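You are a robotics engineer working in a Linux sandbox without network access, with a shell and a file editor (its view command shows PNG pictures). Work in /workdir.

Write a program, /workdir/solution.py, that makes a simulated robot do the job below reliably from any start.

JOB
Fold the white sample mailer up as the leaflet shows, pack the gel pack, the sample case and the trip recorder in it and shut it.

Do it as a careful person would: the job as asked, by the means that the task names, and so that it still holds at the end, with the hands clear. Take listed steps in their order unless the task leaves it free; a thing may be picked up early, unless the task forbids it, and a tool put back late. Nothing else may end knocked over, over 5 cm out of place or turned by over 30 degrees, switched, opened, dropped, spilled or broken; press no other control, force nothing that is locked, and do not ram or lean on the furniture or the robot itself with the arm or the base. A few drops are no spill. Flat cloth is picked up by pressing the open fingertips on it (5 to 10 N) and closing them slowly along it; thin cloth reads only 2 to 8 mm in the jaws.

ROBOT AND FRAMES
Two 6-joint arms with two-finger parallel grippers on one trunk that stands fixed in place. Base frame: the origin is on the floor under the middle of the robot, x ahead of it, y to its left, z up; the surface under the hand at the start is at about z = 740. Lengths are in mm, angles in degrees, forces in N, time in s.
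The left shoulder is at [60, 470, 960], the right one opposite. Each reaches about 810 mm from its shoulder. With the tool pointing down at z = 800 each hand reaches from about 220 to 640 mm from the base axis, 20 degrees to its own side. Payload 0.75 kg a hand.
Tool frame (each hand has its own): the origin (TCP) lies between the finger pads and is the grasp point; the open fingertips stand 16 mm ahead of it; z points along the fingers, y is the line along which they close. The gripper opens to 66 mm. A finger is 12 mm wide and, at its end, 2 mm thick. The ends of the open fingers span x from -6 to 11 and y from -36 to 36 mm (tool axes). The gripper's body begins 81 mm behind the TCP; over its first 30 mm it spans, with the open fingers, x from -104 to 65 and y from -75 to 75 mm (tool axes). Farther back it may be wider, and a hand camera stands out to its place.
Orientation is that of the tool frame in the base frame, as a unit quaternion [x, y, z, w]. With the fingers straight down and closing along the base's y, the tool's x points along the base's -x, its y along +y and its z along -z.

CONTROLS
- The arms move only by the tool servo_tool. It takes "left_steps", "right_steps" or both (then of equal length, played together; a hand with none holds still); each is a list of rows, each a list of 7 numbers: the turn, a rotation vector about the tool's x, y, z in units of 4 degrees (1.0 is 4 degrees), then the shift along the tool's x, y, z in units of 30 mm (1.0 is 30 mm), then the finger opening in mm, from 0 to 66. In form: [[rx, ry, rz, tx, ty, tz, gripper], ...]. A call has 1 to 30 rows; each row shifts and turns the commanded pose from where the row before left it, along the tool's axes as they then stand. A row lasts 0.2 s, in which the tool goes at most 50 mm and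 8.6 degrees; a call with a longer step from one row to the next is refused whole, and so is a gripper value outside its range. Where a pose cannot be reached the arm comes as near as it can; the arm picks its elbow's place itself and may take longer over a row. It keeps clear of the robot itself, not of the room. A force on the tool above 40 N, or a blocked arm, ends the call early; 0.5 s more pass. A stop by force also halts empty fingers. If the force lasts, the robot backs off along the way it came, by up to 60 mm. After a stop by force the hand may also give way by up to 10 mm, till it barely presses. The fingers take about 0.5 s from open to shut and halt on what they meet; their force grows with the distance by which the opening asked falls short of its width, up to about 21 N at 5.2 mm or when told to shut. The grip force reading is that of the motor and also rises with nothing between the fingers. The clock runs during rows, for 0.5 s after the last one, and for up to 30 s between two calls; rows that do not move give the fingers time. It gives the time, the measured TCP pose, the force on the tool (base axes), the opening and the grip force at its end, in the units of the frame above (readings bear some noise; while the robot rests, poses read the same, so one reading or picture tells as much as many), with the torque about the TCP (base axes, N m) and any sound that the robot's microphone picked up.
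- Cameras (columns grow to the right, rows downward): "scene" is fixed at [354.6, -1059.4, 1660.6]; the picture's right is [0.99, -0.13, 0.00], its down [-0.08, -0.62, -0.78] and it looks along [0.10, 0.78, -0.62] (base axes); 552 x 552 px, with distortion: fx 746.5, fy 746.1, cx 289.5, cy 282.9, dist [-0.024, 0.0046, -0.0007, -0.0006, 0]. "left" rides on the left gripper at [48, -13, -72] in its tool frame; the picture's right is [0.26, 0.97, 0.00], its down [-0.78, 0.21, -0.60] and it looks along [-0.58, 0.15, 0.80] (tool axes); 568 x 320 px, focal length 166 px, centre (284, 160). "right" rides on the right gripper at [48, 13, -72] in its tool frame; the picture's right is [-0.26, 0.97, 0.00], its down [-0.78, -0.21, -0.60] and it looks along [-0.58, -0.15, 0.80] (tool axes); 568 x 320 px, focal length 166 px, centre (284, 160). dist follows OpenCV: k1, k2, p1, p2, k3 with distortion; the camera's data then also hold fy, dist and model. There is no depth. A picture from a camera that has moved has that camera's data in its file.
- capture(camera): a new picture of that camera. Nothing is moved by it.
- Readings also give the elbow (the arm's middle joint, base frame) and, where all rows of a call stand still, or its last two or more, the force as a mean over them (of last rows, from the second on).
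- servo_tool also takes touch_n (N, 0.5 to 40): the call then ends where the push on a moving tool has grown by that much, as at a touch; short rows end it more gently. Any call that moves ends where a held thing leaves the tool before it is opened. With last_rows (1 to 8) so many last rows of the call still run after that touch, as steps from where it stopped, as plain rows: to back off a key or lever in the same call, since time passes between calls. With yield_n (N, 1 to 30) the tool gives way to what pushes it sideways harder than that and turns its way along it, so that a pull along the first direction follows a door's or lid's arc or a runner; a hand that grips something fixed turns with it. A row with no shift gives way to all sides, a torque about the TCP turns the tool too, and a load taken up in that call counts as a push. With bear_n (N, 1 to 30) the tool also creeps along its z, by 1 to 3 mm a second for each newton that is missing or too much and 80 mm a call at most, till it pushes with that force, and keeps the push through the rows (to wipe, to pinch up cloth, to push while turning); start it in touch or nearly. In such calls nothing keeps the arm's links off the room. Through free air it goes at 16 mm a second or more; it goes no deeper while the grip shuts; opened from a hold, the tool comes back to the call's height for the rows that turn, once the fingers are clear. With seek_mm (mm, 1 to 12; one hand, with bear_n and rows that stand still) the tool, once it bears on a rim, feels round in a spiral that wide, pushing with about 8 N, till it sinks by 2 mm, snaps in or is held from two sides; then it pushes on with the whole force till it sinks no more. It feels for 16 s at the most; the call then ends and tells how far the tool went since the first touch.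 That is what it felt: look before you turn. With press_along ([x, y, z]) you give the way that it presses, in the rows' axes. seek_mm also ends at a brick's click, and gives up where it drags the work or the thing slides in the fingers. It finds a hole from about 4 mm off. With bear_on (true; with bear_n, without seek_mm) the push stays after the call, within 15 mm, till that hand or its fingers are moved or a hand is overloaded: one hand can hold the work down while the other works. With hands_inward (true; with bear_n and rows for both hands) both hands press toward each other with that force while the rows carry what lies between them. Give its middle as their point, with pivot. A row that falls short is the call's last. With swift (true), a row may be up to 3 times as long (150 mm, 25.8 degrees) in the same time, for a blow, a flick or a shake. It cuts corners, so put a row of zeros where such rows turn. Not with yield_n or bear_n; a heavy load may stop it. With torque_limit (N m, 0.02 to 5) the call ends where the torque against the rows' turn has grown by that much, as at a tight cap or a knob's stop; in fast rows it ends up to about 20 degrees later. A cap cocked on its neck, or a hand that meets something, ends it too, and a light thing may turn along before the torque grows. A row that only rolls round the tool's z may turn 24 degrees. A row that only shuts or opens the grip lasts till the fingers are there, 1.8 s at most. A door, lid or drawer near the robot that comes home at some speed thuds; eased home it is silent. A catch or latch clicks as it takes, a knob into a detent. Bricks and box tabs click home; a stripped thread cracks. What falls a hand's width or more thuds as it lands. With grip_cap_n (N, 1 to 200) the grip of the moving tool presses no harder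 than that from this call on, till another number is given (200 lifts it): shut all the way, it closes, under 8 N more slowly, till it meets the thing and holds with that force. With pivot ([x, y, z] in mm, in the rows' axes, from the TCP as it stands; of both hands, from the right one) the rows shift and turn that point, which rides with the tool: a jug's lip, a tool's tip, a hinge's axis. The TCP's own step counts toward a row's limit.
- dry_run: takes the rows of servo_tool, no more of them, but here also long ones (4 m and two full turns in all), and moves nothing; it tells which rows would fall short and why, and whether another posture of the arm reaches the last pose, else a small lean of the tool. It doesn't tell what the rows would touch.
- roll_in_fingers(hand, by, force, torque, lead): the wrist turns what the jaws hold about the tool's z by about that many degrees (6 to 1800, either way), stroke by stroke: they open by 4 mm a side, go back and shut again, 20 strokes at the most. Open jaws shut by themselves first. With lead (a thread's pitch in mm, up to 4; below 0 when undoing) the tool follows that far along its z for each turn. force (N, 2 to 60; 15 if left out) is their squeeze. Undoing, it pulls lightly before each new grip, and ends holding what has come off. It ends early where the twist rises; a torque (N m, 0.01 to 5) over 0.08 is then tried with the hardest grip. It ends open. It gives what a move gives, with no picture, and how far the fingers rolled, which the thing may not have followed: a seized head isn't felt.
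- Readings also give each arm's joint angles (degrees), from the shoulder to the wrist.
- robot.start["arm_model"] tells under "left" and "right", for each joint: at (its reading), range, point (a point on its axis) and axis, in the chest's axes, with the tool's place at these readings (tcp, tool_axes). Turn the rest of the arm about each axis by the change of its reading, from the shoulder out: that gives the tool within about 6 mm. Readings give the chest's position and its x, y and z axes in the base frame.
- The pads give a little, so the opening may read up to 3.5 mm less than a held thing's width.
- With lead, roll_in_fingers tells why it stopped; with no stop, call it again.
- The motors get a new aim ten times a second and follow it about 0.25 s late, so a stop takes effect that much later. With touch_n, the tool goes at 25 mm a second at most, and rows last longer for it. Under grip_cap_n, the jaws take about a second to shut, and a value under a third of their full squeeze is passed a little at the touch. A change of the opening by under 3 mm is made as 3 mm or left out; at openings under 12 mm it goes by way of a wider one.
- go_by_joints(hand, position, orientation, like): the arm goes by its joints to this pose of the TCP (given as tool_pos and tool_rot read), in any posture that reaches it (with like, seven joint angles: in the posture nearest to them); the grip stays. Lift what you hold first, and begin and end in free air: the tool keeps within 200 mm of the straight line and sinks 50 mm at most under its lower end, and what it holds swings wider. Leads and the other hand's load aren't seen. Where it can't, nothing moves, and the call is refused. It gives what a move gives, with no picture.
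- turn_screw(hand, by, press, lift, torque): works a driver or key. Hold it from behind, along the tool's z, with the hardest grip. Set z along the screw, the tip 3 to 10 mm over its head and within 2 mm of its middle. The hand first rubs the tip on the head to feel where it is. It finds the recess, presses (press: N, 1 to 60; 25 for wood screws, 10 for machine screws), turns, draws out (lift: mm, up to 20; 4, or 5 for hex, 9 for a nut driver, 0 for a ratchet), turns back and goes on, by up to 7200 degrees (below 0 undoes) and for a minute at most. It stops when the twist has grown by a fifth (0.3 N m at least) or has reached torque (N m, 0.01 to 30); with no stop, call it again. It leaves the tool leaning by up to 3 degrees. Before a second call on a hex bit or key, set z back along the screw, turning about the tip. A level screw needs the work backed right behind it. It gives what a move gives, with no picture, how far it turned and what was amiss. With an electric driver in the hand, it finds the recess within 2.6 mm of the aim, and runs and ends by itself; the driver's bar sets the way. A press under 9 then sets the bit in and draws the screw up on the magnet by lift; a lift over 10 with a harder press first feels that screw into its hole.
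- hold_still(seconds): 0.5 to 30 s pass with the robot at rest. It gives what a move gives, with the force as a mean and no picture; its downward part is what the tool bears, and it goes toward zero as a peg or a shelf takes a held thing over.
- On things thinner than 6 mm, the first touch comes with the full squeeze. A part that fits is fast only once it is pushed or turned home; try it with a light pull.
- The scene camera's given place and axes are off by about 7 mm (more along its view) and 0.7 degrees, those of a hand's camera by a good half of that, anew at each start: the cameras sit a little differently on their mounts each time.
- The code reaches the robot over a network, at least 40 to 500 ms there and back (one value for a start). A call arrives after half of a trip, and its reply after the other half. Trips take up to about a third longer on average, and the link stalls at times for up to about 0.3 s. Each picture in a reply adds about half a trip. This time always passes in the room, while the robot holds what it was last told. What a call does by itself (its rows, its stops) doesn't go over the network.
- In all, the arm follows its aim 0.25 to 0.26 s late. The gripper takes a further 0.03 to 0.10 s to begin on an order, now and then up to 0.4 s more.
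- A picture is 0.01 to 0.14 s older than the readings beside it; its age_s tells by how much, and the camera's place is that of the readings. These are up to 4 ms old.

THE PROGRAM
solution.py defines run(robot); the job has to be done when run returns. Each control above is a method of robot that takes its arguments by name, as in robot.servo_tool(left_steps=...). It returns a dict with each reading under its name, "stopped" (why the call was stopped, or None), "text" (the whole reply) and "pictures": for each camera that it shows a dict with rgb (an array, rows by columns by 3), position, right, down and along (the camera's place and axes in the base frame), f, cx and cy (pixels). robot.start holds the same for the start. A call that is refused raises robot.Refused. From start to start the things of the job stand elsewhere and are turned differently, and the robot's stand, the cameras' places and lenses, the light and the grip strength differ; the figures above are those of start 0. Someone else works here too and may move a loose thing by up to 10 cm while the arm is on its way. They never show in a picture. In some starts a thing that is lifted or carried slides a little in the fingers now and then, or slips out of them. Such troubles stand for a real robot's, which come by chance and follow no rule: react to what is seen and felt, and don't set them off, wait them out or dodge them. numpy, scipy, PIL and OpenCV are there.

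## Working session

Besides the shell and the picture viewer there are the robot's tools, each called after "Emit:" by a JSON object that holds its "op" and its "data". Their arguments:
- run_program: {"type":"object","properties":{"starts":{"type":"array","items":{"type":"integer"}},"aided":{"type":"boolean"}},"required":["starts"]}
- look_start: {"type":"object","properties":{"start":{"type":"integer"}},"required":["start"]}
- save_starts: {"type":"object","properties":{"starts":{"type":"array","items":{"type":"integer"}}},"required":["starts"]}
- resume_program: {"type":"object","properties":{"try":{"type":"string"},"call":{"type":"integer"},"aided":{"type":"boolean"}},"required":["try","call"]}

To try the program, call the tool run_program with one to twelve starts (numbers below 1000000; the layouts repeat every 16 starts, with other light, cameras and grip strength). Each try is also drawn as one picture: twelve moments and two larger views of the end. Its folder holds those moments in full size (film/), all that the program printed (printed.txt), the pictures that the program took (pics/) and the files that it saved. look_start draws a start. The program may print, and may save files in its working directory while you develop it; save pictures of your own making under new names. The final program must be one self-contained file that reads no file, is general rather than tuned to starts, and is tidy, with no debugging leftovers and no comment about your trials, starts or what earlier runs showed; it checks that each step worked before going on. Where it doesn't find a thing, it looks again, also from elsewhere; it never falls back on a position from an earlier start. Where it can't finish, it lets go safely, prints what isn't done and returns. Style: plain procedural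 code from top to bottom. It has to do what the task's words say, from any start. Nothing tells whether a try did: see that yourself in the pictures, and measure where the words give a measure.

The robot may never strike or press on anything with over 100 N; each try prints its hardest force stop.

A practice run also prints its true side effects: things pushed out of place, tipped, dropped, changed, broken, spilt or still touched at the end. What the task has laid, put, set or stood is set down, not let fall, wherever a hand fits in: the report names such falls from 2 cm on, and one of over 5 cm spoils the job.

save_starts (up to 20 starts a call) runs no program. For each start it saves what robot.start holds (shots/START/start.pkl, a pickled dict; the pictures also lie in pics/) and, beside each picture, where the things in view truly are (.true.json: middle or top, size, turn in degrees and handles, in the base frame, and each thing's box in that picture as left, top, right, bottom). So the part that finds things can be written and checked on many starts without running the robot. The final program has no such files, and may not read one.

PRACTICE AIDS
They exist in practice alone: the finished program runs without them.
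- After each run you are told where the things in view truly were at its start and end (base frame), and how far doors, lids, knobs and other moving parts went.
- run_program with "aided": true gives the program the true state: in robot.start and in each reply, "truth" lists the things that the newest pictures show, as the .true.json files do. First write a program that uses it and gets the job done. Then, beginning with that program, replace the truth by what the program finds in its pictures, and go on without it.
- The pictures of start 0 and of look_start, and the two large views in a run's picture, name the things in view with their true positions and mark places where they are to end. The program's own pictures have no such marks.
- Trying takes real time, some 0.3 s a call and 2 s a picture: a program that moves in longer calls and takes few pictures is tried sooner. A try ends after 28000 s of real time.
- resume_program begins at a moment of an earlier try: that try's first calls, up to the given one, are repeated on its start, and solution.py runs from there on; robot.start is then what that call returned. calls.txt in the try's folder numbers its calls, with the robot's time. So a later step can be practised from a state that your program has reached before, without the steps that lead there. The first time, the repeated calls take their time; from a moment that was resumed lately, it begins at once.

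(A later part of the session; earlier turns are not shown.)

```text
truly, parts that move: white sample mailer right front ear turns from 90 (shut) to 0 (open) degrees: -0 at the start, -26.3 to 146.6 on the way, 89.5 at the end; white sample mailer right side turns from 90 (shut) to 0 (open) degrees: 0 at the start, -0.1 to 145.5 on the way, 89.9 at the end; white sample mailer front wall turns from 90 (shut) to 0 (open) degrees: -0 at the start, -0.1 to 92.5 on the way, 89.3 at the end; white sample mailer wall top turns from 90 (shut) to 0 (open) degrees: -0 at the start, -0.3 to 98.1 on the way, 86.4 at the end; white sample mailer inner wall turns from 90 (shut) to 0 (open) degrees: 0 at the start, 0 to 110.3 on the way, 92.6 at the end; white sample mailer right lid wing turns from 90 (shut) to 0 (open) degrees: 0 at the start, -0.1 to 149.7 on the way, 87.5 at the end; white sample mailer right back ear turns from 90 (shut) to 0 (open) degrees: 0 at the start, -26.3 to 146.7 on the way, 89.3 at the end; white sample mailer back wall turns from 90 (shut) to 0 (open) degrees: -0 at the start, -1 to 90.7 on the way, 87.3 at the end
267 HEARD 'click, click' squeeze_inner_wall<roll_front<attempt
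The mailer is folded, packed and shut.
cal:19 clear:73 laid:99 sides:151 ears:211 front:242 down:256 rolled:280 open:300 flap:346 gel:367 sample:388 trip:408 shut:451

start 142: the program ran to its end; ended at 1181 s after 461 calls; force stops 0; side effects: none; picture: runs/078_start142/film.png
truly, at the start (base frame, mm): white sample mailer middle [475.0, -53.0, 741.0], turned 122.0 degrees; gel pack middle [673.0, 328.0, 751.0], turned 135.0 degrees; white sample mailer inside top [473.0, -54.0, 743.0], turned 122.0 degrees; sample case middle [417.0, -357.0, 752.0], turned -85.0 degrees; trip recorder middle [660.0, -179.0, 749.0], turned -41.0 degrees; white sample mailer left lid wing middle [400.0, -222.0, 741.0], turned to 0.0 degrees (shut 90.0, open 0.0); white sample mailer lid middle [347.0, -134.0, 741.0], turned to -0.0 degrees (shut 90.0, open 0.0); white sample mailer lid flap middle [289.0, -171.0, 741.0], turned to 0.0 degrees (shut 90.0, open 0.0); white sample mailer left back ear middle [469.0, -190.0, 741.0], turned to 0.0 degrees (shut 90.0, open 0.0); white sample mailer back wall middle [408.0, -95.0, 741.0], turned to -0.0 degrees (shut 90.0, open 0.0); white sample mailer right lid wing middle [290.0, -49.0, 741.0], turned to 0.0 degrees (shut 90.0, open 0.0); white sample mailer left side middle [535.0, -149.0, 741.0], turned to 0.0 degrees (shut 90.0, open 0.0); white sample mailer right back ear middle [349.0, 1.0, 741.0], turned to 0.0 degrees (shut 90.0, open 0.0); white sample mailer right side middle [414.0, 42.0, 741.0], turned to 0.0 degrees (shut 90.0, open 0.0); white sample mailer right front ear middle [482.0, 85.0, 741.0], turned to -0.0 degrees (shut 90.0, open 0.0); white sample mailer left front ear middle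 [603.0, -106.0, 741.0], turned to -0.0 degrees (shut 90.0, open 0.0)
truly, at the end (base frame, mm): white sample mailer middle [422.0, -41.0, 741.0], turned -2.0 degrees; gel pack middle [371.0, -33.0, 754.0], turned -3.0 degrees; white sample mailer inside top [422.0, -39.0, 743.0], turned -2.0 degrees; sample case middle [416.0, -35.0, 755.0], turned 176.0 degrees; trip recorder middle [474.0, -34.0, 752.0], turned 176.0 degrees; white sample mailer wall top middle [420.0, -95.0, 785.0], turned to 84.7 degrees (shut 90.0, open 0.0); white sample mailer front wall middle [420.0, -98.0, 763.0], turned to 89.3 degrees (shut 90.0, open 0.0); white sample mailer inner wall middle [420.0, -91.0, 764.0], turned to 94.3 degrees (shut 90.0, open 0.0); white sample mailer left side middle [331.0, -38.0, 763.0], turned to 89.9 degrees (shut 90.0, open 0.0); white sample mailer left lid wing middle [335.0, -32.0, 766.0], turned to 87.5 degrees (shut 90.0, open 0.0); white sample mailer lid middle [423.0, -34.0, 781.0], turned to 96.4 degrees (shut 90.0, open 0.0); white sample mailer left back ear middle [357.0, 15.0, 763.0], turned to 89.3 degrees (shut 90.0, open 0.0); white sample mailer back wall middle [424.0, 17.0, 763.0], turned to 87.3 degrees (shut 90.0, open 0.0); white sample mailer right side middle [514.0, -44.0, 763.0], turned to 89.9 degrees (shut 90.0, open 0.0); white sample mailer right lid wing middle [510.0, -39.0, 766.0], turned to 87.5 degrees (shut 90.0, open 0.0); white sample mailer right back ear middle [491.0, 10.0, 763.0], turned to 89.3 degrees (shut 90.0, open 0.0)
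truly, parts that move: white sample mailer left lid wing turns from 90 (shut) to 0 (open) degrees: 0 at the start, -1.2 to 146.1 on the way, 87.5 at the end; white sample mailer lid turns from 90 (shut) to 0 (open) degrees: -0 at the start, -0.1 to 96.5 on the way, 96.4 at the end; white sample mailer lid flap turns from 90 (shut) to 0 (open) degrees: 0 at the start, -13.7 to 105.5 on the way, 83 at the end; white sample mailer left back ear turns from 90 (shut) to 0 (open) degrees: 0 at the start, -25.4 to 145.7 on the way, 89.3 at the end; white sample mailer back wall turns from 90 (shut) to 0 (open) degrees: -0 at the start, -2.5 to 90.7 on the way, 87.3 at the end; white sample mailer right lid wing turns from 90 (shut) to 0 (open) degrees: 0 at the start, 0 to 147.3 on the way, 87.5 at the end; white sample mailer left side turns from 90 (shut) to 0 (open) degrees: 0 at the start, 0 to 145.2 on the way, 89.9 at the end; white sample mailer right back ear turns from 90 (shut) to 0 (open) degrees: 0 at the start, -30.1 to 145.8 on the way, 89.3 at the end
278 HEARD 'click, click' squeeze_inner_wall<roll_front<attempt
The mailer is folded, packed and shut.
cal:19 clear:78 laid:120 sides:165 ears:225 front:256 down:270 rolled:290 open:310 flap:356 gel:377 sample:398 trip:418 shut:461

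start 143: the program ran to its end; ended at 928 s after 345 calls; force stops 4, the hardest at 42 N; side effects: none; picture: runs/078_start143/film.png
truly, at the start (base frame, mm): white sample mailer middle [441.0, -53.0, 741.0], turned 22.0 degrees; gel pack middle [472.0, 283.0, 751.0], turned -106.0 degrees; white sample mailer inside top [440.0, -51.0, 743.0], turned 22.0 degrees; sample case middle [694.0, -389.0, 752.0], turned -169.0 degrees; trip recorder middle [267.0, -271.0, 749.0], turned 52.0 degrees; white sample mailer left front ear middle [365.0, -169.0, 741.0], turned to -0.0 degrees (shut 90.0, open 0.0); white sample mailer left side middle [336.0, -94.0, 741.0], turned to 0.0 degrees (shut 90.0, open 0.0); white sample mailer wall top middle [479.0, -149.0, 741.0], turned to -0.0 degrees (shut 90.0, open 0.0); white sample mailer inner wall middle [488.0, -171.0, 741.0], turned to 0.0 degrees (shut 90.0, open 0.0); white sample mailer front wall middle [470.0, -125.0, 741.0], turned to -0.0 degrees (shut 90.0, open 0.0); white sample mailer left lid wing middle [289.0, 53.0, 741.0], turned to 0.0 degrees (shut 90.0, open 0.0); white sample mailer left back ear middle [307.0, -22.0, 741.0], turned to 0.0 degrees (shut 90.0, open 0.0); white sample mailer lid middle [385.0, 88.0, 741.0], turned to -0.0 degrees (shut 90.0, open 0.0); white sample mailer lid flap middle [360.0, 152.0, 741.0], turned to 0.0 degrees (shut 90.0, open 0.0); white sample mailer back wall middle [412.0, 20.0, 741.0], turned to -0.0 degrees (shut 90.0, open 0.0); white sample mailer right front ear middle [576.0, -86.0, 741.0], turned to -0.0 degrees (shut 90.0, open 0.0)
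truly, at the end (base frame, mm): white sample mailer middle [436.0, 33.0, 742.0], turned 2.0 degrees; white sample mailer inside top [436.0, 34.0, 743.0], turned 2.0 degrees; sample case middle [573.0, -444.0, 752.0], turned 180.0 degrees; trip recorder middle [380.0, -444.0, 749.0], turned 0.0 degrees; white sample mailer front wall middle [440.0, -45.0, 747.0], turned to 15.0 degrees (shut 90.0, open 0.0); white sample mailer wall top middle [440.0, -66.0, 756.0], turned to 71.1 degrees (shut 90.0, open 0.0); white sample mailer inner wall middle [440.0, -66.0, 781.0], turned to 4.2 degrees (shut 90.0, open 0.0); white sample mailer left front ear middle [373.0, -25.0, 764.0], turned to 86.5 degrees (shut 90.0, open 0.0); white sample mailer right front ear middle [504.0, -19.0, 764.0], turned to 86.5 degrees (shut 90.0, open 0.0); white sample mailer lid middle [430.0, 184.0, 742.0], turned to 0.2 degrees (shut 90.0, open 0.0); white sample mailer back wall middle [433.0, 111.0, 742.0], turned to -0.2 degrees (shut 90.0, open 0.0); white sample mailer left back ear middle [366.0, 86.0, 764.0], turned to 81.7 degrees (shut 90.0, open 0.0); white sample mailer left side middle [344.0, 29.0, 763.0], turned to 87.2 degrees (shut 90.0, open 0.0); white sample mailer right side middle [529.0, 37.0, 763.0], turned to 86.8 degrees (shut 90.0, open 0.0); white sample mailer left lid wing middle [327.0, 182.0, 742.0], turned to 0.5 degrees (shut 90.0, open 0.0); white sample mailer right back ear middle [502.0, 92.0, 764.0], turned to 81.9 degrees (shut 90.0, open 0.0)
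truly, parts that move: white sample mailer left front ear turns from 90 (shut) to 0 (open) degrees: -0 at the start, -31.5 to 146.8 on the way, 86.5 at the end; white sample mailer left side turns from 90 (shut) to 0 (open) degrees: 0 at the start, 0 to 147.3 on the way, 87.2 at the end; white sample mailer wall top turns from 90 (shut) to 0 (open) degrees: -0 at the start, -0.1 to 125.3 on the way, 71.1 at the end; white sample mailer inner wall turns from 90 (shut) to 0 (open) degrees: 0 at the start, -1 to 15.1 on the way, 4.2 at the end; white sample mailer front wall turns from 90 (shut) to 0 (open) degrees: -0 at the start, -0.1 to 91.1 on the way, 15 at the end; white sample mailer left lid wing turns from 90 (shut) to 0 (open) degrees: 0 at the start, 0 to 0.5 on the way, 0.5 at the end; white sample mailer left back ear turns from 90 (shut) to 0 (open) degrees: 0 at the start, -31.4 to 146.6 on the way, 81.7 at the end; white sample mailer lid turns from 90 (shut) to 0 (open) degrees: -0 at the start, -0.2 to 1.1 on the way, 0.2 at the end
263 STOP stopped in row 5 (right hand): the force on the tool passed its limit at 42 N (the reading squeeze_inner_wall<roll_front<attempt
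268 STOP stopped in row 4 (right hand): the force on the tool passed its limit at 40 N (the reading squeeze_inner_wall<roll_front<attempt
Trouble: the front wall does not stay rolled.
Trouble: the front wall does not curl over.
319 STOP stopped in row 4 (right hand): the force on the tool passed its limit at 40 N (the reading curl_front<roll_front<attempt
320 STOP stopped in row 3 (right hand): the force on the tool passed its limit at 41 N (the reading curl_front<roll_front<attempt
Trouble: the right hand does not reach [434. -29. 761.].
Given up because the right hand does not reach [434. -29. 761.]. Not done: fold the mailer, pack the gel pack, pack the sample case, pack the trip recorder, shut the mailer.
cal:19 clear:77 laid:111 sides:157 ears:217 front:248 down:262 front:286 front:311 down:325
```

```bash
cd /workdir; for k in 112 129 130 132 134 135 137 138 139 141 142; do echo "== $k"; sed -n '/MARK rolled/,/MARK flap/p' runs/078_start$k/dbg.txt | grep -E "survey l back wall .* err|TROUBLE|locate|gripped 0" | sed -E 's/(top|inner|beR|beL|feR|feL|sR|sL|front) -?[0-9]+\/-?[0-9]+ ?//g' | cut -c1-150; sed -n '/MARK trip/,$p' runs/078_start$k/dbg.txt | head -6 | cut -c1-200; done
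```

```text
== 112
308 survey l back wall left wing err -3.4 -1.7 0.3 
322 survey l back wall right wing err -3.5 -0.9 0.3 flap 0/-4 
336 survey l back wall flap err -2.6 1.0 0.6 flap 56/53 
MARK trip 402 t=1028
404 survey r err -4.1 0.2 0.7 feR 87/89 beR 82/85
406 claw r w -0.0 -56.3 40.3 | at -2.0 -57.0 37.0 | F -4 0 17 g7.2 | 426 -46 0 t0 
408 STOP stopped in row 7 (left hand): the force on the tool passed its limit at 40 N (the readings get_behind_lid<lower_lid<shut
408 behind l w 7.8 200.9 24.3 | at 7.8 200.9 24.3 | F 4 -2 -2 g0.1 | 426 -46 0 t0 
409 lid 88 10 l w 0.0 74.6 73.5 | at -2.2 77.5 72.6 | F -6 7 3 g0.0 | 426 -46 0 t0 beL=89.4 lid=4.0 back=88.7 beR=89.4
== 129
339 survey l back wall left wing err 3.8 -4.0 -0.3 
353 survey l back wall right wing err 3.3 -2.6 -0.1 
367 survey l back wall flap err 1.5 -3.7 0.4 back 35/38 flap 70/53
MARK trip 433 t=1155
435 survey r err -1.6 -5.3 -0.4 beL 82/85 beR 83/85 feR 87/89 flap 70/53
437 claw r w -0.0 -56.3 40.3 | at -2.6 -57.7 36.7 | F -4 -3 20 g7.5 | 418 -40 0 t0 
439 STOP stopped in row 8 (left hand): the force on the tool passed its limit at 40 N (the readings get_behind_lid<lower_lid<shut
439 behind l w 12.5 206.8 23.9 | at 12.5 206.8 23.9 | F 4 -2 0 g0.1 | 418 -39 0 t0 
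440 lid 88 10 l w -0.0 74.6 73.5 | at -1.7 76.1 70.9 | F -9 8 3 g0.1 | 418 -39 0 t0 beL=90.0 beR=90.0 back=90.6 lid=7.0
== 130
317 survey l back wall left wing err -6.0 -7.0 0.2 lid 3/-1 wL 99/85 
331 survey l back wall right wing err -6.0 -6.8 -0.2 flap 0/-5 wL 99/85 wR 80/87 
345 locate left None False [(0.89, 172)] err -8.5 -0.7 -0.7 wL 99/85 back 92/41 wR 79/87 
345 locate left (110, 32) False [(0.95, 70), (0.46, 166), (0.33, 124), (0.6, 98), (0.49, 162)] err -8.5 -0.7 -0.7 wL 99/85 back 90/41 wR 79/87 
345 locate left (180, 180) False [(0.96, 64), (0.51, 251), (0.37, 255), (0.46, 256), (0.26, 256)] err -8.5 -0.7 -0.7 wL 99/85 back 90/41 wR 79/87 
347 survey l back wall flap err -8.2 -3.1 -0.4 flap 46/54 wL 100/85 wR 80/87 
MARK trip 415 t=1222
417 survey r err -7.2 -4.0 -0.5 lid 3/0 flap 49/54 wL 99/85 wR 82/87 beR 82/86
419 claw r w -0.0 -56.3 40.3 | at -1.3 -55.3 38.1 | F -1 1 16 g8.0 | 434 -41 1 t0 sR=89.0
421 behind l w -0.0 158.4 30.2 | at 1.4 157.6 28.7 | F 6 -1 -2 g0.1 | 433 -42 1 t0 back=45.9
422 lid 88 10 l w 0.0 74.6 73.5 | at -2.9 73.5 70.5 | F -6 8 3 g0.1 | 433 -42 1 t1 lid=5.5 back=90.6 beL=90.0 beR=90.0
423 lid 90 30 l w -0.0 53.7 67.9 | at 1.6 56.2 64.5 | F -6 10 5 g0.1 | 433 -42 1 t3 lid=24.4
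== 132
316 survey l back wall left wing err -4.1 0.9 -0.2 
330 survey l back wall right wing err -3.6 1.2 -0.3 wR 76/87 flap 0/-3 
344 survey l back wall right wing err -3.4 0.8 -0.1 wR 75/87 flap 0/-3 
358 survey l back wall right wing err -3.7 1.3 -0.5 wR 77/87 flap 0/-5 
TROUBLE the right wing does not stay folded
380 survey l back wall right wing err -3.8 1.1 -0.3 wR 77/87 flap 0/-3 
394 survey l back wall right wing err -3.4 1.1 -0.0 wR 75/87 flap 0/-6 
408 survey l back wall right wing err -3.6 0.9 -0.4 wR 79/87 flap 0/-5 
422 survey l back wall flap err -2.1 2.4 -0.2 wR 79/87 flap 64/53 lid 3/0 back 32/35 
MARK trip 488 t=1296
490 survey r err -3.6 2.6 -0.4 wR 81/87 flap 64/53 lid 3/0 beR 82/85 back 32/36 sL 85/89
492 claw r w -0.0 -56.3 40.3 | at -2.1 -58.3 38.1 | F -2 -1 19 g7.2 | 427 -46 2 t0 
494 STOP stopped in row 7 (left hand): the force on the tool passed its limit at 40 N (the readings get_behind_lid<lower_lid<shut
494 behind l w 11.7 214.3 23.8 | at 11.7 214.3 23.8 | F 1 -2 0 g0.1 | 427 -45 2 t0 
495 STOP stopped in row 3 (left hand): the force on the tool passed its limit at 40 N (the readings push_lid<lower_lid<shut
== 134
302 survey l back wall left wing err -0.9 1.8 0.6 wL 89/86
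316 survey l back wall right wing err -1.4 2.5 0.3 wR 75/87 flap 0/-5
330 survey l back wall right wing err -1.8 1.9 0.3 wR 75/87 flap 0/-5
344 survey l back wall right wing err -1.6 1.4 0.3 wR 77/87 flap 0/-4
TROUBLE the right wing does not stay folded
366 survey l back wall right wing err -1.8 2.1 0.4 wR 81/87 flap 0/-3
380 survey l back wall flap err 0.4 1.6 0.9 back 33/35 wR 80/87 flap 66/53
MARK trip 446 t=1191
448 survey r err -1.9 3.2 0.3 beR 83/85 wR 81/87 flap 65/53
450 claw r w -0.0 -56.3 40.3 | at -2.0 -56.1 37.8 | F -3 0 19 g8.3 | 423 -47 1 t0 
452 STOP stopped in row 6 (left hand): the force on the tool passed its limit at 40 N (the readings get_behind_lid<lower_lid<shut
452 behind l w 9.4 218.7 24.2 | at 9.4 218.7 24.2 | F 3 -1 0 g0.1 | 423 -47 1 t0 
453 lid 88 10 l w 0.0 74.6 73.5 | at -3.1 74.3 71.5 | F -7 7 3 g0.1 | 423 -47 1 t0 top=91.2 inner=87.8 back=90.0 beR=89.5 beL=89.5 lid=5.2
== 135
343 survey l back wall left wing err -1.3 -7.2 -0.6 
357 survey l back wall right wing err -1.6 -7.2 -0.6 flap 0/-3 
371 survey l back wall flap err -4.1 -5.4 -0.2 
MARK trip 437 t=1141
439 survey r err -4.4 -7.5 -0.4 beR 82/85 sR 91/89 beL 82/85 sL 85/89
441 claw r w -0.0 -56.3 40.3 | at -0.1 -56.3 38.2 | F -3 0 18 g8.3 | 429 -40 2 t0 
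443 behind l w -0.0 162.0 24.2 | at 0.2 161.6 24.5 | F 0 0 0 g0.1 | 429 -40 2 t0 back=43.7
444 lid 88 10 l w 0.0 74.6 73.5 | at -1.7 74.0 71.6 | F -8 8 3 g0.0 | 429 -40 2 t0 beR=90.0 lid=6.9 back=90.6 beL=90.0
445 lid 90 30 l w -0.0 53.7 67.9 | at 1.4 56.5 64.1 | F -7 10 4 g0.0 | 429 -40 2 t0 lid=28.0 feR=90.9 front=90.6
== 137
321 survey l back wall left wing err -4.0 0.9 -0.3 
335 survey l back wall right wing err -3.5 1.2 -0.1 flap 0/-4 
349 survey l back wall flap err -0.9 2.3 0.1 
MARK trip 416 t=1176
418 survey r err -3.7 2.5 0.0 beR 82/86 feR 87/89
420 claw r w -0.0 -56.3 40.3 | at 0.0 -57.2 37.5 | F -4 -1 16 g7.7 | 425 -46 1 t0 sR=89.1
422 behind l w -0.0 160.2 27.3 | at 0.4 160.7 27.4 | F -2 0 0 g0.1 | 425 -46 1 t0 back=44.4
423 lid 88 10 l w 0.0 74.6 73.5 | at -3.1 73.6 72.3 | F -6 8 4 g0.1 | 425 -46 1 t0 beR=90.0 back=90.6 lid=6.5 beL=90.0
424 lid 90 30 l w -0.0 53.7 67.9 | at 2.3 56.3 64.6 | F -6 9 4 g0.0 | 425 -46 1 t0 feR=90.7 lid=26.9
== 138
335 survey l back wall left wing err -0.1 -3.8 0.1 wL 90/85
349 survey l back wall right wing err -0.9 -1.4 0.1 wL 88/85 flap 0/-4 wR 75/87
363 survey l back wall right wing err -1.0 -1.0 -0.1 wL 88/85 flap 0/-5 wR 82/87
377 survey l back wall flap err -0.8 -0.7 0.1 wR 82/87
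MARK trip 444 t=1261
446 survey r err -0.9 -1.8 0.0 beR 80/86 wR 83/87
448 claw r w -0.0 -56.3 40.3 | at -2.1 -56.9 37.0 | F -1 0 18 g7.7 | 423 -45 1 t0 
450 behind l w -0.0 160.7 26.4 | at -0.3 161.2 24.8 | F -3 2 0 g0.1 | 423 -45 1 t0 back=42.5
451 lid 88 10 l w 0.0 74.6 73.5 | at -3.6 72.9 71.7 | F -8 8 3 g0.1 | 423 -45 1 t0 beL=90.0 back=90.6 beR=90.0 lid=8.0
452 lid 90 30 l w -0.0 53.7 67.9 | at 2.0 56.1 63.8 | F -8 11 4 g0.1 | 423 -45 1 t0 feR=91.0 front=90.6 lid=28.5
== 139
305 survey l back wall left wing err -2.7 -5.0 -0.1 wL 89/85 
319 survey l back wall right wing err -3.1 -4.2 -0.2 flap 0/-4 wR 83/87 
333 survey l back wall flap err -6.4 -0.1 0.2 wR 83/87 
MARK trip 399 t=1049
401 survey r err -4.4 -2.5 -0.0 beL 83/86 wR 84/87 beR 83/86
403 claw r w -0.0 -56.3 40.3 | at 0.8 -57.4 37.2 | F -4 0 18 g7.7 | 428 -42 1 t0 sR=89.0
405 behind l w -0.0 159.7 27.9 | at -0.2 160.8 26.9 | F -1 1 0 g0.1 | 428 -42 1 t0 back=43.8
406 lid 88 10 l w 0.0 74.6 73.5 | at -1.4 73.4 71.2 | F -8 7 4 g0.0 | 428 -42 1 t0 beL=90.0 back=90.6 lid=5.6 beR=90.0
407 lid 90 30 l w -0.0 53.7 67.9 | at 1.7 56.7 64.0 | F -7 10 4 g0.0 | 428 -42 1 t0 lid=25.4 front=90.6 feR=90.9
== 141
314 survey l back wall left wing err -4.7 -2.0 0.7 lid 2/0 wL 88/85
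328 survey l back wall right wing err -5.0 -1.7 0.6 wR 82/87 
342 survey l back wall flap err -3.8 2.6 0.7 wR 84/87 lid 3/0 flap 56/53
MARK trip 408 t=1046
410 survey r err -5.9 1.6 0.7 feR 86/89 top 89/86 inner 89/92 beR 83/86 flap 56/53
412 claw r w -0.0 -56.3 40.3 | at -0.9 -57.6 37.3 | F -2 -1 17 g7.8 | 429 -48 0 t0 
414 behind l w -0.0 160.1 27.5 | at -0.2 160.6 26.4 | F 0 1 0 g0.0 | 429 -48 0 t0 back=44.0
415 lid 88 10 l w 0.0 74.6 73.5 | at -1.5 73.5 70.8 | F -7 8 4 g0.2 | 429 -48 0 t0 beR=90.0 back=90.6 lid=5.9 beL=90.0
416 lid 90 30 l w -0.0 53.7 67.9 | at 2.5 57.2 63.1 | F -7 10 4 g0.1 | 429 -48 0 t0 front=90.6 lid=25.7
== 142
293 locate right None False [(0.18, 360)] err 14.9 17.1 1.9 lid 0/5 
293 locate right (110, 32) True [(0.52, 344), (0.8, 324), (0.51, 335), (0.8, 324), (0.69, 335)] err 0.5 -1.6 0.1 lid 0/5 
324 survey l back wall left wing err 0.9 -3.3 0.2 wL 89/86 
338 survey l back wall right wing err -0.6 -2.4 -0.0 
352 survey l back wall flap err -1.5 -3.1 0.8 wL 88/86 lid 2/8 flap 74/52 
MARK trip 418 t=1086
420 survey r err -0.7 -2.4 0.1 lid 2/8 flap 73/52 beL 82/85 beR 79/85 feR 87/89 top 89/80 inner 89/98
422 claw r w -0.0 -56.3 40.3 | at -0.5 -56.4 37.6 | F 2 0 18 g6.8 | 421 -44 0 t0 top=82.1 inner=96.8
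424 behind l w -0.0 160.2 27.3 | at 0.2 161.2 26.8 | F 0 0 0 g0.0 | 421 -44 0 t0 back=39.2 top=84.8 inner=94.2
425 lid 88 10 l w 0.0 74.6 73.5 | at -3.0 73.9 71.7 | F -7 7 3 g0.1 | 421 -44 0 t0 lid=14.0 beL=89.2 back=86.6 beR=89.2
426 lid 90 30 l w -0.0 53.7 67.9 | at -2.8 54.2 64.3 | F -7 9 5 g0.0 | 421 -44 0 t0 lid=29.4 back=90.6
```

```bash
cd /workdir; sed -n '/MARK ears/,$p' runs/078_start143/dbg.txt | cut -c1-200 | head -75
```

```text
MARK ears 217 t=625
220 survey l err 1.1 0.6 -0.1 
223 grip l w -92.5 10.0 16.5 | at -92.0 9.0 14.7 | F -2 -1 0 g29.0 | 404 -1 -90 t0 
224 carried l w 33.5 -76.5 16.5 | at 32.8 -75.5 14.9 | F -3 -1 0 g28.7 | 419 -42 -1 t0 
227 survey l err 0.7 -0.4 0.0 
230 hold l w 0.8 28.5 4.0 | at 1.3 29.3 2.5 | F -3 4 20 g22.2 | 419 -42 -1 t0 
232 survey r err 0.6 -1.7 0.1 
235 push r w 88.6 0.1 -1.5 | at 88.6 -1.1 -2.1 | F 6 1 0 g3.1 | 419 -42 -1 t0 
236 lift r w 70.6 0.1 50.5 | at 64.9 -0.9 50.5 | F 4 0 -6 g2.0 | 419 -42 -1 t0 top=28.1 inner=14.2 front=18.3
239 survey r front wall err 0.2 -1.6 -0.1 top 0/9 front 5/2
242 push r w 86.7 1.1 -1.5 | at 75.1 -4.9 -0.3 | F 0 3 -2 g0.0 | 419 -42 -1 t0 top=10.0 inner=0.5 front=4.6
243 arc41 r w 61.7 -0.0 51.6 | at 59.4 -1.4 50.7 | F 0 4 -9 g1.4 | 419 -42 -1 t0 top=18.7 inner=5.6 front=30.7
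244 arc86 r w 7.1 -0.0 80.1 | at 6.8 -0.8 80.5 | F 6 -7 3 g0.5 | 419 -42 -1 t0 feL=86.7 sL=83.3 front=74.0 feR=86.8 sR=83.6
245 held r w 7.1 -0.0 80.1 | at 6.0 0.6 80.7 | F 5 -4 3 g0.8 | 419 -42 -1 t0 
246 off r w 4.0 -151.4 90.4 | at 3.6 -150.2 89.9 | F 3 1 -3 g0.0 | 419 -42 -1 t0 top=11.1 inner=1.4 front=41.2
248 survey r front wall err 0.2 -0.2 -0.1 feL 81/86 sL 86/83 top 0/11 front 44/41 feR 81/86 sR 87/83
MARK front 248 t=715
252 curl r w -0.0 -113.1 54.8 | at 0.1 -112.0 53.3 | F 0 0 -7 g22.7 | 419 -42 -1 t0 front=44.4
253 curl r w -0.0 -93.9 66.0 | at -0.3 -90.6 67.3 | F -8 -5 2 g0.1 | 419 -42 -1 t0 top=13.6 inner=2.4 front=68.8
254 curl r w -0.0 -74.7 61.4 | at -3.7 -67.9 62.8 | F -5 -7 3 g0.1 | 419 -42 -1 t0 feL=91.2 top=16.5 inner=4.2 front=90.7 feR=91.1
255 curl r w -0.0 -59.2 54.9 | at -3.4 -53.9 55.2 | F -4 -6 7 g0.4 | 419 -42 -1 t0 feL=95.6 top=32.5 inner=12.0 feR=95.9
256 curl r w -0.0 -48.9 42.3 | at -3.3 -44.1 41.0 | F -4 -4 8 g2.0 | 419 -42 -1 t0 feL=97.3 top=58.5 feR=97.3
257 curl r w -0.0 -40.7 29.9 | at -3.1 -42.3 24.9 | F -7 -6 10 g1.5 | 419 -42 -1 t0 feL=89.6 sL=89.9 top=94.2 inner=14.1 front=84.6 feR=89.6 sR=89.9
260 hold l w 1.0 118.5 3.9 | at 0.8 119.4 2.4 | F 0 3 17 g23.0 | 420 -42 -1 t0 front=85.7
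261 tuck 40.8 r w -0.0 -43.8 44.6 | at -0.5 -42.8 44.0 | F -7 -8 2 g0.1 | 420 -42 -1 t0 top=92.0 inner=9.5 front=84.6
262 tuck 31.0 r w -0.0 -45.8 26.6 | at -0.4 -40.7 40.9 | F -2 0 19 g6.8 | 420 -42 -1 t0 top=93.5 front=90.6
MARK down 262 t=744
263 STOP stopped in row 5 (right hand): the force on the tool passed its limit at 42 N (the reading squeeze_inner_wall<roll_front<attempt
263 press 26.8 r w 0.9 -42.2 41.3 | at 0.9 -42.2 41.3 | F 2 3 4 g4.9 | 421 -42 0 t0 
265 pinch 10.4 r w -0.0 -52.5 13.5 | at 7.2 -44.0 42.7 | F -8 -8 23 g28.3 | 426 -36 1 t0 top=97.0 inner=12.2
266 rock94 8.5 r w -0.0 -53.6 14.9 | at 7.2 -45.1 43.2 | F -1 0 25 g29.7 | 426 -36 1 t0 inner=8.1
267 rock90 0.0 r w -0.0 -53.6 14.5 | at 9.0 -44.8 45.0 | F -5 -6 26 g20.7 | 427 -34 1 t0 top=88.5 inner=4.0
268 STOP stopped in row 4 (right hand): the force on the tool passed its limit at 40 N (the reading squeeze_inner_wall<roll_front<attempt
268 rock95 0.0 r w 9.8 -43.4 46.1 | at 9.8 -43.4 46.1 | F 7 8 4 g0.1 | 428 -30 1 t0 top=81.2 front=86.1
269 rock100 0.0 r w -0.0 -53.5 15.5 | at 10.1 -44.4 44.6 | F -8 -11 29 g0.1 | 428 -30 1 t0 top=97.4 inner=2.7 front=84.2
275 off r w -0.0 -53.5 85.5 | at -1.1 -55.6 82.1 | F -4 -2 -1 g0.1 | 425 -5 -2 t0 feL=86.6 top=57.5 front=52.1 feR=86.7
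277 locate right None False [(0.3, 209)] err -2.5 -40.9 1.4 top 88/57 inner 88/4 front 88/52
277 locate right (110, 32) True [(0.33, 205), (0.76, 190), (0.75, 190), (0.56, 187), (0.29, 187)] err 0.4 2.4 -0.0 top 87/57 inner 87/4 front 62/52
277 survey r front wall err 0.4 2.4 -0.0 top 87/57 inner 87/4 front 62/52
TROUBLE the front wall does not stay rolled
284 hold l w 0.9 28.5 3.9 | at 1.5 30.8 2.4 | F -6 6 22 g22.8 | 422 0 -2 t0 sL=87.3 inner=4.2 sR=86.9
286 survey r front wall err 1.8 0.8 0.2 top 87/57 inner 87/4 front 44/51
MARK front 286 t=796
290 curl r w -0.0 -113.1 54.8 | at -1.2 -112.8 53.0 | F 0 0 -7 g22.1 | 422 0 -2 t0 
291 curl r w -0.0 -93.9 66.0 | at -4.8 -90.2 66.8 | F -5 -5 2 g0.1 | 422 0 -2 t0 
292 curl r w -0.0 -74.7 61.4 | at -10.3 -66.0 61.1 | F -6 -6 2 g0.0 | 422 -1 -2 t0 
293 curl r w -0.0 -59.2 54.9 | at -5.7 -51.9 58.5 | F -7 -9 14 g0.2 | 422 -1 -2 t0 top=99.7 front=57.8
294 curl r w -0.0 -48.9 42.3 | at -0.0 -43.2 60.5 | F -14 -17 31 g0.0 | 422 -1 -2 t0 feL=101.1 sL=89.2 top=103.0 inner=0.3 front=69.8 feR=102.2 sR=89.0
TROUBLE the front wall does not curl over
301 hold l w 0.9 28.5 3.9 | at -0.0 29.3 2.6 | F -4 4 19 g20.9 | 422 2 -2 t0 feL=86.6 sL=87.4 top=60.6 inner=2.5 front=52.1 feR=86.6 sR=87.0
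303 survey r front wall err 1.1 0.4 0.1 top 87/60 inner 87/2 front 22/52
306 arc41 r w 61.7 -0.0 51.6 | at 57.1 -1.3 51.8 | F 0 0 -6 g0.0 | 422 2 -2 t0 
307 arc86 r w 7.1 -0.0 80.1 | at 3.7 -2.7 80.1 | F 6 -7 2 g0.1 | 422 2 -2 t0 
308 held r w 7.1 -0.0 80.1 | at 3.1 -2.4 80.1 | F 3 -5 2 g0.0 | 422 2 -2 t0 
309 off r w 4.0 -151.4 90.4 | at 4.1 -150.9 87.8 | F 2 1 -2 g0.0 | 422 2 -2 t0 top=48.0 front=25.7
311 survey r front wall err 0.6 0.4 -0.1 top 87/48 inner 87/1 front 95/25
MARK front 311 t=858
315 curl r w -0.0 -113.1 54.8 | at -1.0 -112.0 53.7 | F 0 0 -6 g22.7 | 423 2 -2 t0 
316 curl r w -0.0 -93.9 66.0 | at -1.9 -89.4 68.1 | F -7 -5 1 g0.1 | 423 2 -2 t0 top=59.7 front=36.9
317 curl r w -0.0 -74.7 61.4 | at -5.8 -66.2 62.4 | F -6 -7 3 g0.1 | 423 2 -2 t0 top=61.6 front=40.0
318 curl r w -0.0 -59.2 54.9 | at -6.4 -52.8 55.7 | F -8 -11 10 g0.1 | 423 2 -2 t0 top=105.2 inner=5.3 front=46.3
319 STOP stopped in row 4 (right hand): the force on the tool passed its limit at 40 N (the reading curl_front<roll_front<attempt
319 curl r w -1.1 -48.6 56.0 | at -1.1 -48.6 56.0 | F 3 1 1 g0.0 | 427 5 -1 t0 feL=89.8 sL=89.7 top=109.5 inner=4.2 front=47.5 feR=90.4 sR=89.5
320 STOP stopped in row 3 (right hand): the force on the tool passed its limit at 41 N (the reading curl_front<roll_front<attempt
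320 curl r w 2.5 -47.7 54.7 | at 2.5 -47.7 54.7 | F 2 1 2 g0.0 | 429 7 0 t0 front=48.7
323 hold l w 1.1 118.6 3.8 | at -0.7 119.6 2.4 | F -5 4 18 g20.5 | 430 26 0 t0 feL=86.6 sL=87.4 top=63.8 front=34.6 feR=86.6 sR=87.0
324 tuck 42.0 r w -0.0 -43.8 44.6 | at -2.0 -44.4 42.3 | F -10 -15 1 g0.1 | 432 27 1 t0 front=36.3
325 tuck 29.1 r w -0.0 -45.8 26.6 | at -0.6 -53.3 20.0 | F -8 -13 3 g3.2 | 432 27 1 t0 top=108.4 front=15.2
MARK down 325 t=887
326 press 26.2 r w -0.0 -46.0 19.4 | at -0.2 -56.1 8.6 | F -3 -6 3 g2.9 | 432 27 1 t0 top=124.4 inner=5.8 front=-0.0
328 pinch 4.5 r w -0.0 -52.5 13.5 | at 10.2 -65.5 15.2 | F -3 -10 5 g9.6 | 438 31 2 t0 top=108.2 inner=-1.0
329 rock94 4.3 r w -0.0 -53.6 14.9 | at 10.3 -66.9 15.9 | F -5 -10 5 g8.6 | 438 31 2 t0 top=103.0
330 rock90 4.3 r w -0.0 -53.6 14.5 | at 10.3 -68.2 15.9 | F 0 -7 6 g9.3 | 438 31 2 t0 top=99.0
331 rock95 3.9 r w -0.0 -53.6 15.0 | at 10.7 -67.7 14.6 | F -9 -18 10 g7.4 | 438 31 2 t0 top=102.0 inner=0.1
332 rock100 3.9 r w -0.0 -53.5 15.5 | at 10.9 -66.7 14.1 | F 1 -3 9 g7.4 | 438 31 2 t0 top=105.5 inner=1.4
```

```bash
cd /workdir; for d in runs/078_start* runs/070_start* runs/066_start*; do echo "$d $(grep -B1 -A0 ' hold l w' $d/dbg.txt | grep curl | head -1 | cut -d'|' -f2,5 | cut -c1-110)"; grep ' tuck ' $d/dbg.txt | head -2 | cut -d'|' -f1,2,3,4 | cut -c1-170; done 2>&1 | head -100
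```

```text
runs/078_start112  at -3.2 -42.3 23.6 
253 tuck 40.5 r w -0.0 -43.8 44.6 | at 0.1 -43.5 43.4 | F -8 -9 3 g0.1 | 426 -47 -1 t0 feL=89.3 top=93.6 front=86.3 inner=7.7 feR=89.3
254 tuck 29.7 r w -0.0 -45.8 26.6 | at 0.9 -45.0 31.0 | F 0 -1 6 g2.7 | 426 -47 -1 t0 feL=91.0 top=98.2 front=89.2 inner=30.0 feR=91.0
runs/078_start129  at -2.5 -43.5 22.7 
284 tuck 41.2 r w -0.0 -43.8 44.6 | at -0.6 -45.4 43.9 | F -9 -9 2 g0.1 | 422 -42 0 t0 front=86.6 top=92.7 inner=7.2
285 tuck 30.7 r w -0.0 -45.8 26.6 | at -0.4 -44.9 33.3 | F -13 -13 10 g6.4 | 422 -41 0 t0 feR=90.6 feL=90.6 front=88.0 top=98.2 inner=23.5
runs/078_start130  at -1.8 -44.2 24.6 
262 tuck 40.6 r w -0.0 -43.8 44.6 | at -0.6 -44.7 43.5 | F 0 0 2 g0.1 | 428 -40 0 t0 feR=89.2 front=85.6 inner=10.8 top=91.9
263 tuck 30.7 r w -0.0 -45.8 26.6 | at -0.3 -44.4 33.3 | F -1 1 12 g6.6 | 428 -40 0 t0 feR=90.4 front=88.6 inner=23.9 top=98.1 feL=90.5
runs/078_start132  at -2.0 -42.1 23.8 
261 tuck 41.3 r w -0.0 -43.8 44.6 | at 1.0 -44.0 43.5 | F 0 0 3 g0.1 | 427 -50 0 t0 feR=89.4 front=87.9 top=92.9 inner=6.7 feL=89.4
262 tuck 29.4 r w -0.0 -45.8 26.6 | at 1.6 -45.5 30.5 | F 0 0 7 g3.1 | 427 -50 0 t0 front=88.9 top=98.0 inner=31.4
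runs/078_start134  at -2.4 -43.6 24.3 
247 tuck 41.3 r w -0.0 -43.8 44.6 | at -0.0 -44.7 43.9 | F -1 0 2 g0.2 | 425 -49 -1 t0 top=93.7 inner=6.7
248 tuck 29.5 r w -0.0 -45.8 26.6 | at 0.4 -45.4 31.6 | F -7 -8 7 g4.7 | 425 -49 -1 t0 top=98.0 inner=29.6 front=88.1
runs/078_start135  at -1.0 -41.9 24.6 
288 tuck 41.0 r w -0.0 -43.8 44.6 | at 0.5 -44.9 44.8 | F -3 -3 2 g0.0 | 424 -37 0 t0 front=85.4 top=93.8 inner=7.0
289 tuck 29.2 r w -0.0 -45.8 26.6 | at 1.9 -46.0 29.2 | F 5 4 5 g3.7 | 424 -37 0 t0 front=88.7 feL=90.6 top=98.0 inner=35.4
runs/078_start137  at -2.6 -43.9 23.4 
266 tuck 41.1 r w -0.0 -43.8 44.6 | at -0.4 -44.6 42.6 | F 0 0 2 g0.1 | 426 -46 0 t0 top=94.1 inner=6.7
267 tuck 30.1 r w -0.0 -45.8 26.6 | at 0.1 -46.1 33.5 | F -1 0 11 g6.9 | 426 -46 0 t0 top=98.2 inner=24.6
runs/078_start138  at -1.9 -41.9 24.4 
280 tuck 41.5 r w -0.0 -43.8 44.6 | at 0.1 -44.5 45.4 | F -8 -10 1 g0.1 | 424 -45 0 t0 feR=89.2 feL=89.2 front=85.0 top=92.0 inner=6.6
281 tuck 31.2 r w -0.0 -45.8 26.6 | at 1.2 -45.4 33.4 | F -4 -4 9 g6.2 | 424 -45 0 t0 front=88.3 top=98.0 inner=23.7
runs/078_start139  at -3.1 -43.4 24.5 
246 tuck 40.9 r w -0.0 -43.8 44.6 | at -0.9 -44.2 43.8 | F 1 1 2 g0.0 | 429 -43 0 t0 top=92.5 inner=7.0
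247 tuck 29.5 r w -0.0 -45.8 26.6 | at -0.7 -42.1 39.8 | F -9 -7 17 g5.0 | 429 -43 0 t0 front=90.6 top=95.7 feR=90.4
runs/078_start141  at -2.9 -41.8 23.7 
255 tuck 41.0 r w -0.0 -43.8 44.6 | at -0.7 -43.9 42.5 | F -3 -3 2 g0.1 | 428 -45 -1 t0 front=87.8 top=94.6 inner=6.8
256 tuck 32.0 r w -0.0 -45.8 26.6 | at -0.2 -43.6 32.7 | F -3 -3 9 g6.4 | 428 -45 -1 t0 front=89.0 top=98.0 inner=23.4
runs/078_start142  at -3.3 -42.3 22.8 
269 tuck 41.2 r w -0.0 -43.8 44.6 | at -0.3 -44.3 43.8 | F -9 -10 2 g0.1 | 425 -43 0 t0 top=92.7 inner=6.7
270 tuck 29.9 r w -0.0 -45.8 26.6 | at -0.1 -44.6 33.0 | F -4 -3 10 g6.5 | 425 -43 0 t0 feR=90.4 front=88.6 top=98.0 inner=23.9
runs/078_start143  at -3.1 -42.3 24.9 
261 tuck 40.8 r w -0.0 -43.8 44.6 | at -0.5 -42.8 44.0 | F -7 -8 2 g0.1 | 420 -42 -1 t0 top=92.0 inner=9.5 front=84.6
262 tuck 31.0 r w -0.0 -45.8 26.6 | at -0.4 -40.7 40.9 | F -2 0 19 g6.8 | 420 -42 -1 t0 top=93.5 front=90.6
runs/070_start100  at -2.3 -43.1 24.4 
341 tuck 41.2 r w -0.0 -43.8 44.6 | at -0.2 -44.6 44.3 | F 2 1 3 g0.1 | 423 -51 -1 t0 front=85.5 top=93.4 inner=6.8
342 tuck 30.0 r w -0.0 -45.8 26.6 | at -0.2 -45.0 31.9 | F -5 -6 6 g4.4 | 423 -51 -1 t0 front=88.0 top=98.2 inner=28.3
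runs/070_start102  at -1.3 -44.5 23.9 
370 tuck 41.0 r w -0.0 -43.8 44.6 | at 1.1 -45.2 42.2 | F 0 0 1 g0.1 | 415 -49 -2 t0 top=96.8 inner=7.4
371 tuck 28.6 r w -0.0 -45.8 26.6 | at 1.9 -45.5 30.4 | F 5 7 6 g3.2 | 415 -49 -2 t0 top=98.2 front=88.2 inner=35.1
runs/070_start103 
runs/070_start104  at -2.1 -42.3 25.5 
369 tuck 41.2 r w -0.0 -43.8 44.6 | at 0.3 -45.4 45.2 | F -6 -7 2 g0.0 | 411 -50 -2 t0 feR=89.2 inner=6.7 top=92.2 front=84.6 feL=89.2
370 tuck 29.6 r w -0.0 -45.8 26.6 | at 0.5 -44.1 31.8 | F -8 -10 6 g2.4 | 411 -50 -2 t0 feR=90.2 inner=24.9 top=98.5 front=90.6 feL=90.3
runs/070_start110  at -2.8 -42.6 23.3 
384 tuck 41.3 r w -0.0 -43.8 44.6 | at -0.8 -43.5 42.8 | F 3 3 1 g0.1 | 424 -45 -1 t0 front=88.5 top=93.5 inner=6.6
385 tuck 30.2 r w -0.0 -45.8 26.6 | at -0.9 -44.0 32.8 | F -6 -6 8 g6.0 | 424 -45 -1 t0 top=98.1 inner=25.4
runs/070_start116  at -3.7 -41.2 24.8 
351 tuck 41.6 r w -0.0 -43.8 44.6 | at -0.1 -45.0 44.0 | F -7 -7 3 g0.4 | 424 -51 0 t0 feR=89.3 top=93.2 front=86.0 inner=6.8 feL=89.3
352 tuck 29.8 r w -0.0 -45.8 26.6 | at 0.1 -45.4 30.7 | F -9 -11 4 g2.1 | 424 -51 0 t0 feR=90.2 top=98.1 front=87.8 inner=31.3 feL=90.2
runs/070_start97  at -4.5 -42.2 23.1 
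338 tuck 41.3 r w -0.0 -43.8 44.6 | at -1.0 -43.3 42.7 | F 6 6 2 g0.1 | 422 -47 -1 t0 feL=89.4 front=87.3 feR=89.4 top=92.7 inner=8.5
339 tuck 30.8 r w -0.0 -45.8 26.6 | at -1.1 -43.8 32.0 | F 2 2 9 g4.2 | 422 -47 -1 t0 feL=90.5 front=88.2 feR=90.5 top=98.1 inner=26.2
runs/070_start98  at -1.6 -42.1 24.4 
352 tuck 41.5 r w -0.0 -43.8 44.6 | at -0.4 -43.3 44.9 | F -4 -4 3 g0.1 | 426 -44 0 t0 inner=6.5 top=91.1
353 tuck 30.1 r w -0.0 -45.8 26.6 | at 0.2 -44.2 34.5 | F -12 -12 7 g6.8 | 426 -44 0 t0 front=89.2 inner=20.6 top=98.1
runs/066_start10  at -1.6 -42.6 23.8 
342 tuck 40.6 r w -0.0 -43.8 44.6 | at -0.0 -43.2 42.5 | F -2 -3 1 g0.1 | 423 -46 -1 t0 feR=89.3 front=86.4 top=95.8 inner=7.2 feL=89.3
343 tuck 29.3 r w -0.0 -45.8 26.6 | at 0.4 -44.2 32.1 | F 0 3 11 g3.8 | 423 -46 -1 t0 feR=90.9 front=89.4 top=98.1 inner=28.8 feL=90.8
runs/066_start11  at -3.9 -42.5 23.5 
358 tuck 40.8 r w -0.0 -43.8 44.6 | at 0.4 -43.8 42.8 | F 6 6 3 g0.1 | 427 -44 0 t0 inner=6.6 top=91.5 front=88.2 feR=89.9 feL=89.5
359 tuck 29.9 r w -0.0 -45.8 26.6 | at 0.2 -44.7 33.1 | F -11 -13 7 g5.5 | 427 -44 0 t0 inner=22.7 top=98.1
runs/066_start12  at -3.4 -42.2 23.5 
371 tuck 41.0 r w -0.0 -43.8 44.6 | at -1.7 -44.2 44.2 | F -6 -7 3 g0.1 | 423 -53 -1 t0 front=86.4 top=94.1 inner=6.8
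372 tuck 29.4 r w -0.0 -45.8 26.6 | at -1.1 -44.6 30.0 | F 3 4 5 g2.3 | 423 -53 -1 t0 front=88.0 top=98.1 inner=33.9
runs/066_start13  at -2.1 -42.7 24.2 
364 tuck 40.7 r w -0.0 -43.8 44.6 | at 0.6 -44.0 44.3 | F 4 4 2 g0.1 | 422 -46 -1 t0 feR=89.3 front=86.5 top=93.1 inner=6.7 feL=89.3
365 tuck 31.0 r w -0.0 -45.8 26.6 | at 1.0 -44.1 33.2 | F 0 1 9 g5.6 | 422 -46 -1 t0 feR=90.5 front=88.2 top=98.0 inner=24.6 feL=90.5
runs/066_start14  at -3.0 -43.2 22.1 
364 tuck 40.7 r w -0.0 -43.8 44.6 | at -0.2 -44.2 42.5 | F 5 5 2 g0.1 | 425 -41 0 t0 feL=89.4 front=87.4 feR=89.4 top=93.5 inner=8.6
365 tuck 29.0 r w -0.0 -45.8 26.6 | at 0.8 -46.4 30.5 | F -5 -5 7 g2.1 | 425 -41 0 t0 top=98.1 inner=34.0
runs/066_start15  at -1.2 -41.8 24.6 
360 tuck 41.4 r w -0.0 -43.8 44.6 | at 0.9 -43.6 44.4 | F -3 -3 1 g0.1 | 418 -50 -3 t0 feL=89.4 inner=6.4 top=92.2 feR=89.4
361 tuck 30.5 r w -0.0 -45.8 26.6 | at 1.2 -43.9 34.0 | F -1 0 8 g6.0 | 418 -50 -3 t0 inner=22.8 top=98.1
runs/066_start19  at -2.3 -42.3 24.4 
363 tuck 41.3 r w -0.0 -43.8 44.6 | at 0.5 -43.4 44.6 | F -1 -1 2 g0.0 | 420 -43 -1 t0 inner=6.7 top=91.6 feL=89.4 feR=89.4
364 tuck 31.1 r w -0.0 -45.8 26.6 | at 0.6 -43.9 32.5 | F 3 5 9 g7.4 | 420 -43 -1 t0 inner=25.1 top=98.1
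runs/066_start21  at -2.3 -42.8 24.1 
340 tuck 40.9 r w -0.0 -43.8 44.6 | at -0.2 -43.2 43.4 | F -2 -2 2 g0.0 | 418 -45 -2 t0 inner=7.1 top=93.2 feL=89.3 feR=89.3
341 tuck 31.3 r w -0.0 -45.8 26.6 | at 0.4 -43.9 34.2 | F -10 -11 8 g7.9 | 418 -45 -2 t0 inner=22.3 top=98.3
runs/066_start22  at -1.8 -42.8 24.3 
365 tuck 41.6 r w -0.0 -43.8 44.6 | at 0.7 -43.6 43.3 | F 0 0 2 g0.5 | 420 -49 -1 t0 inner=7.3 top=93.9 front=86.8 feR=89.4 feL=89.4
366 tuck 30.0 r w -0.0 -45.8 26.6 | at 0.9 -44.7 30.1 | F -2 -1 6 g4.6 | 420 -49 -1 t0 inner=33.1 top=98.1 front=87.9
runs/066_start7  at -2.7 -42.5 23.8 
391 tuck 40.9 r w -0.0 -43.8 44.6 | at -0.6 -44.3 45.2 | F -5 -5 2 g0.2 | 420 -45 0 t0 feL=89.2 feR=89.2 front=85.4 top=92.6 inner=6.7
392 tuck 29.9 r w -0.0 -45.8 26.6 | at -0.5 -44.0 33.2 | F -4 -3 10 g5.1 | 420 -45 0 t0 feL=90.6 feR=90.6 front=88.3 top=98.1 inner=25.7
runs/066_start8  at -2.4 -42.2 23.6 
354 tuck 40.5 r w -0.0 -43.8 44.6 | at 0.2 -43.2 43.2 | F 0 0 0 g0.1 | 412 -47 -1 t0 feR=89.3 inner=6.5 top=93.3 front=86.4 feL=89.3
355 tuck 30.0 r w -0.0 -45.8 26.6 | at 0.4 -43.6 33.5 | F 1 3 11 g4.8 | 412 -47 -1 t0 feR=90.6 inner=22.2 top=98.1 front=88.8 feL=90.6
runs/066_start9  at -1.7 -42.9 24.5 
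349 tuck 41.8 r w -0.0 -43.8 44.6 | at 0.0 -44.5 45.2 | F -10 -11 2 g0.0 | 420 -48 0 t0 top=91.1 inner=6.5 feL=89.4
350 tuck 31.3 r w -0.0 -45.8 26.6 | at 0.4 -43.0 34.6 | F -7 -6 9 g6.3 | 420 -48 0 t0 front=89.2 top=97.9 inner=20.0
```

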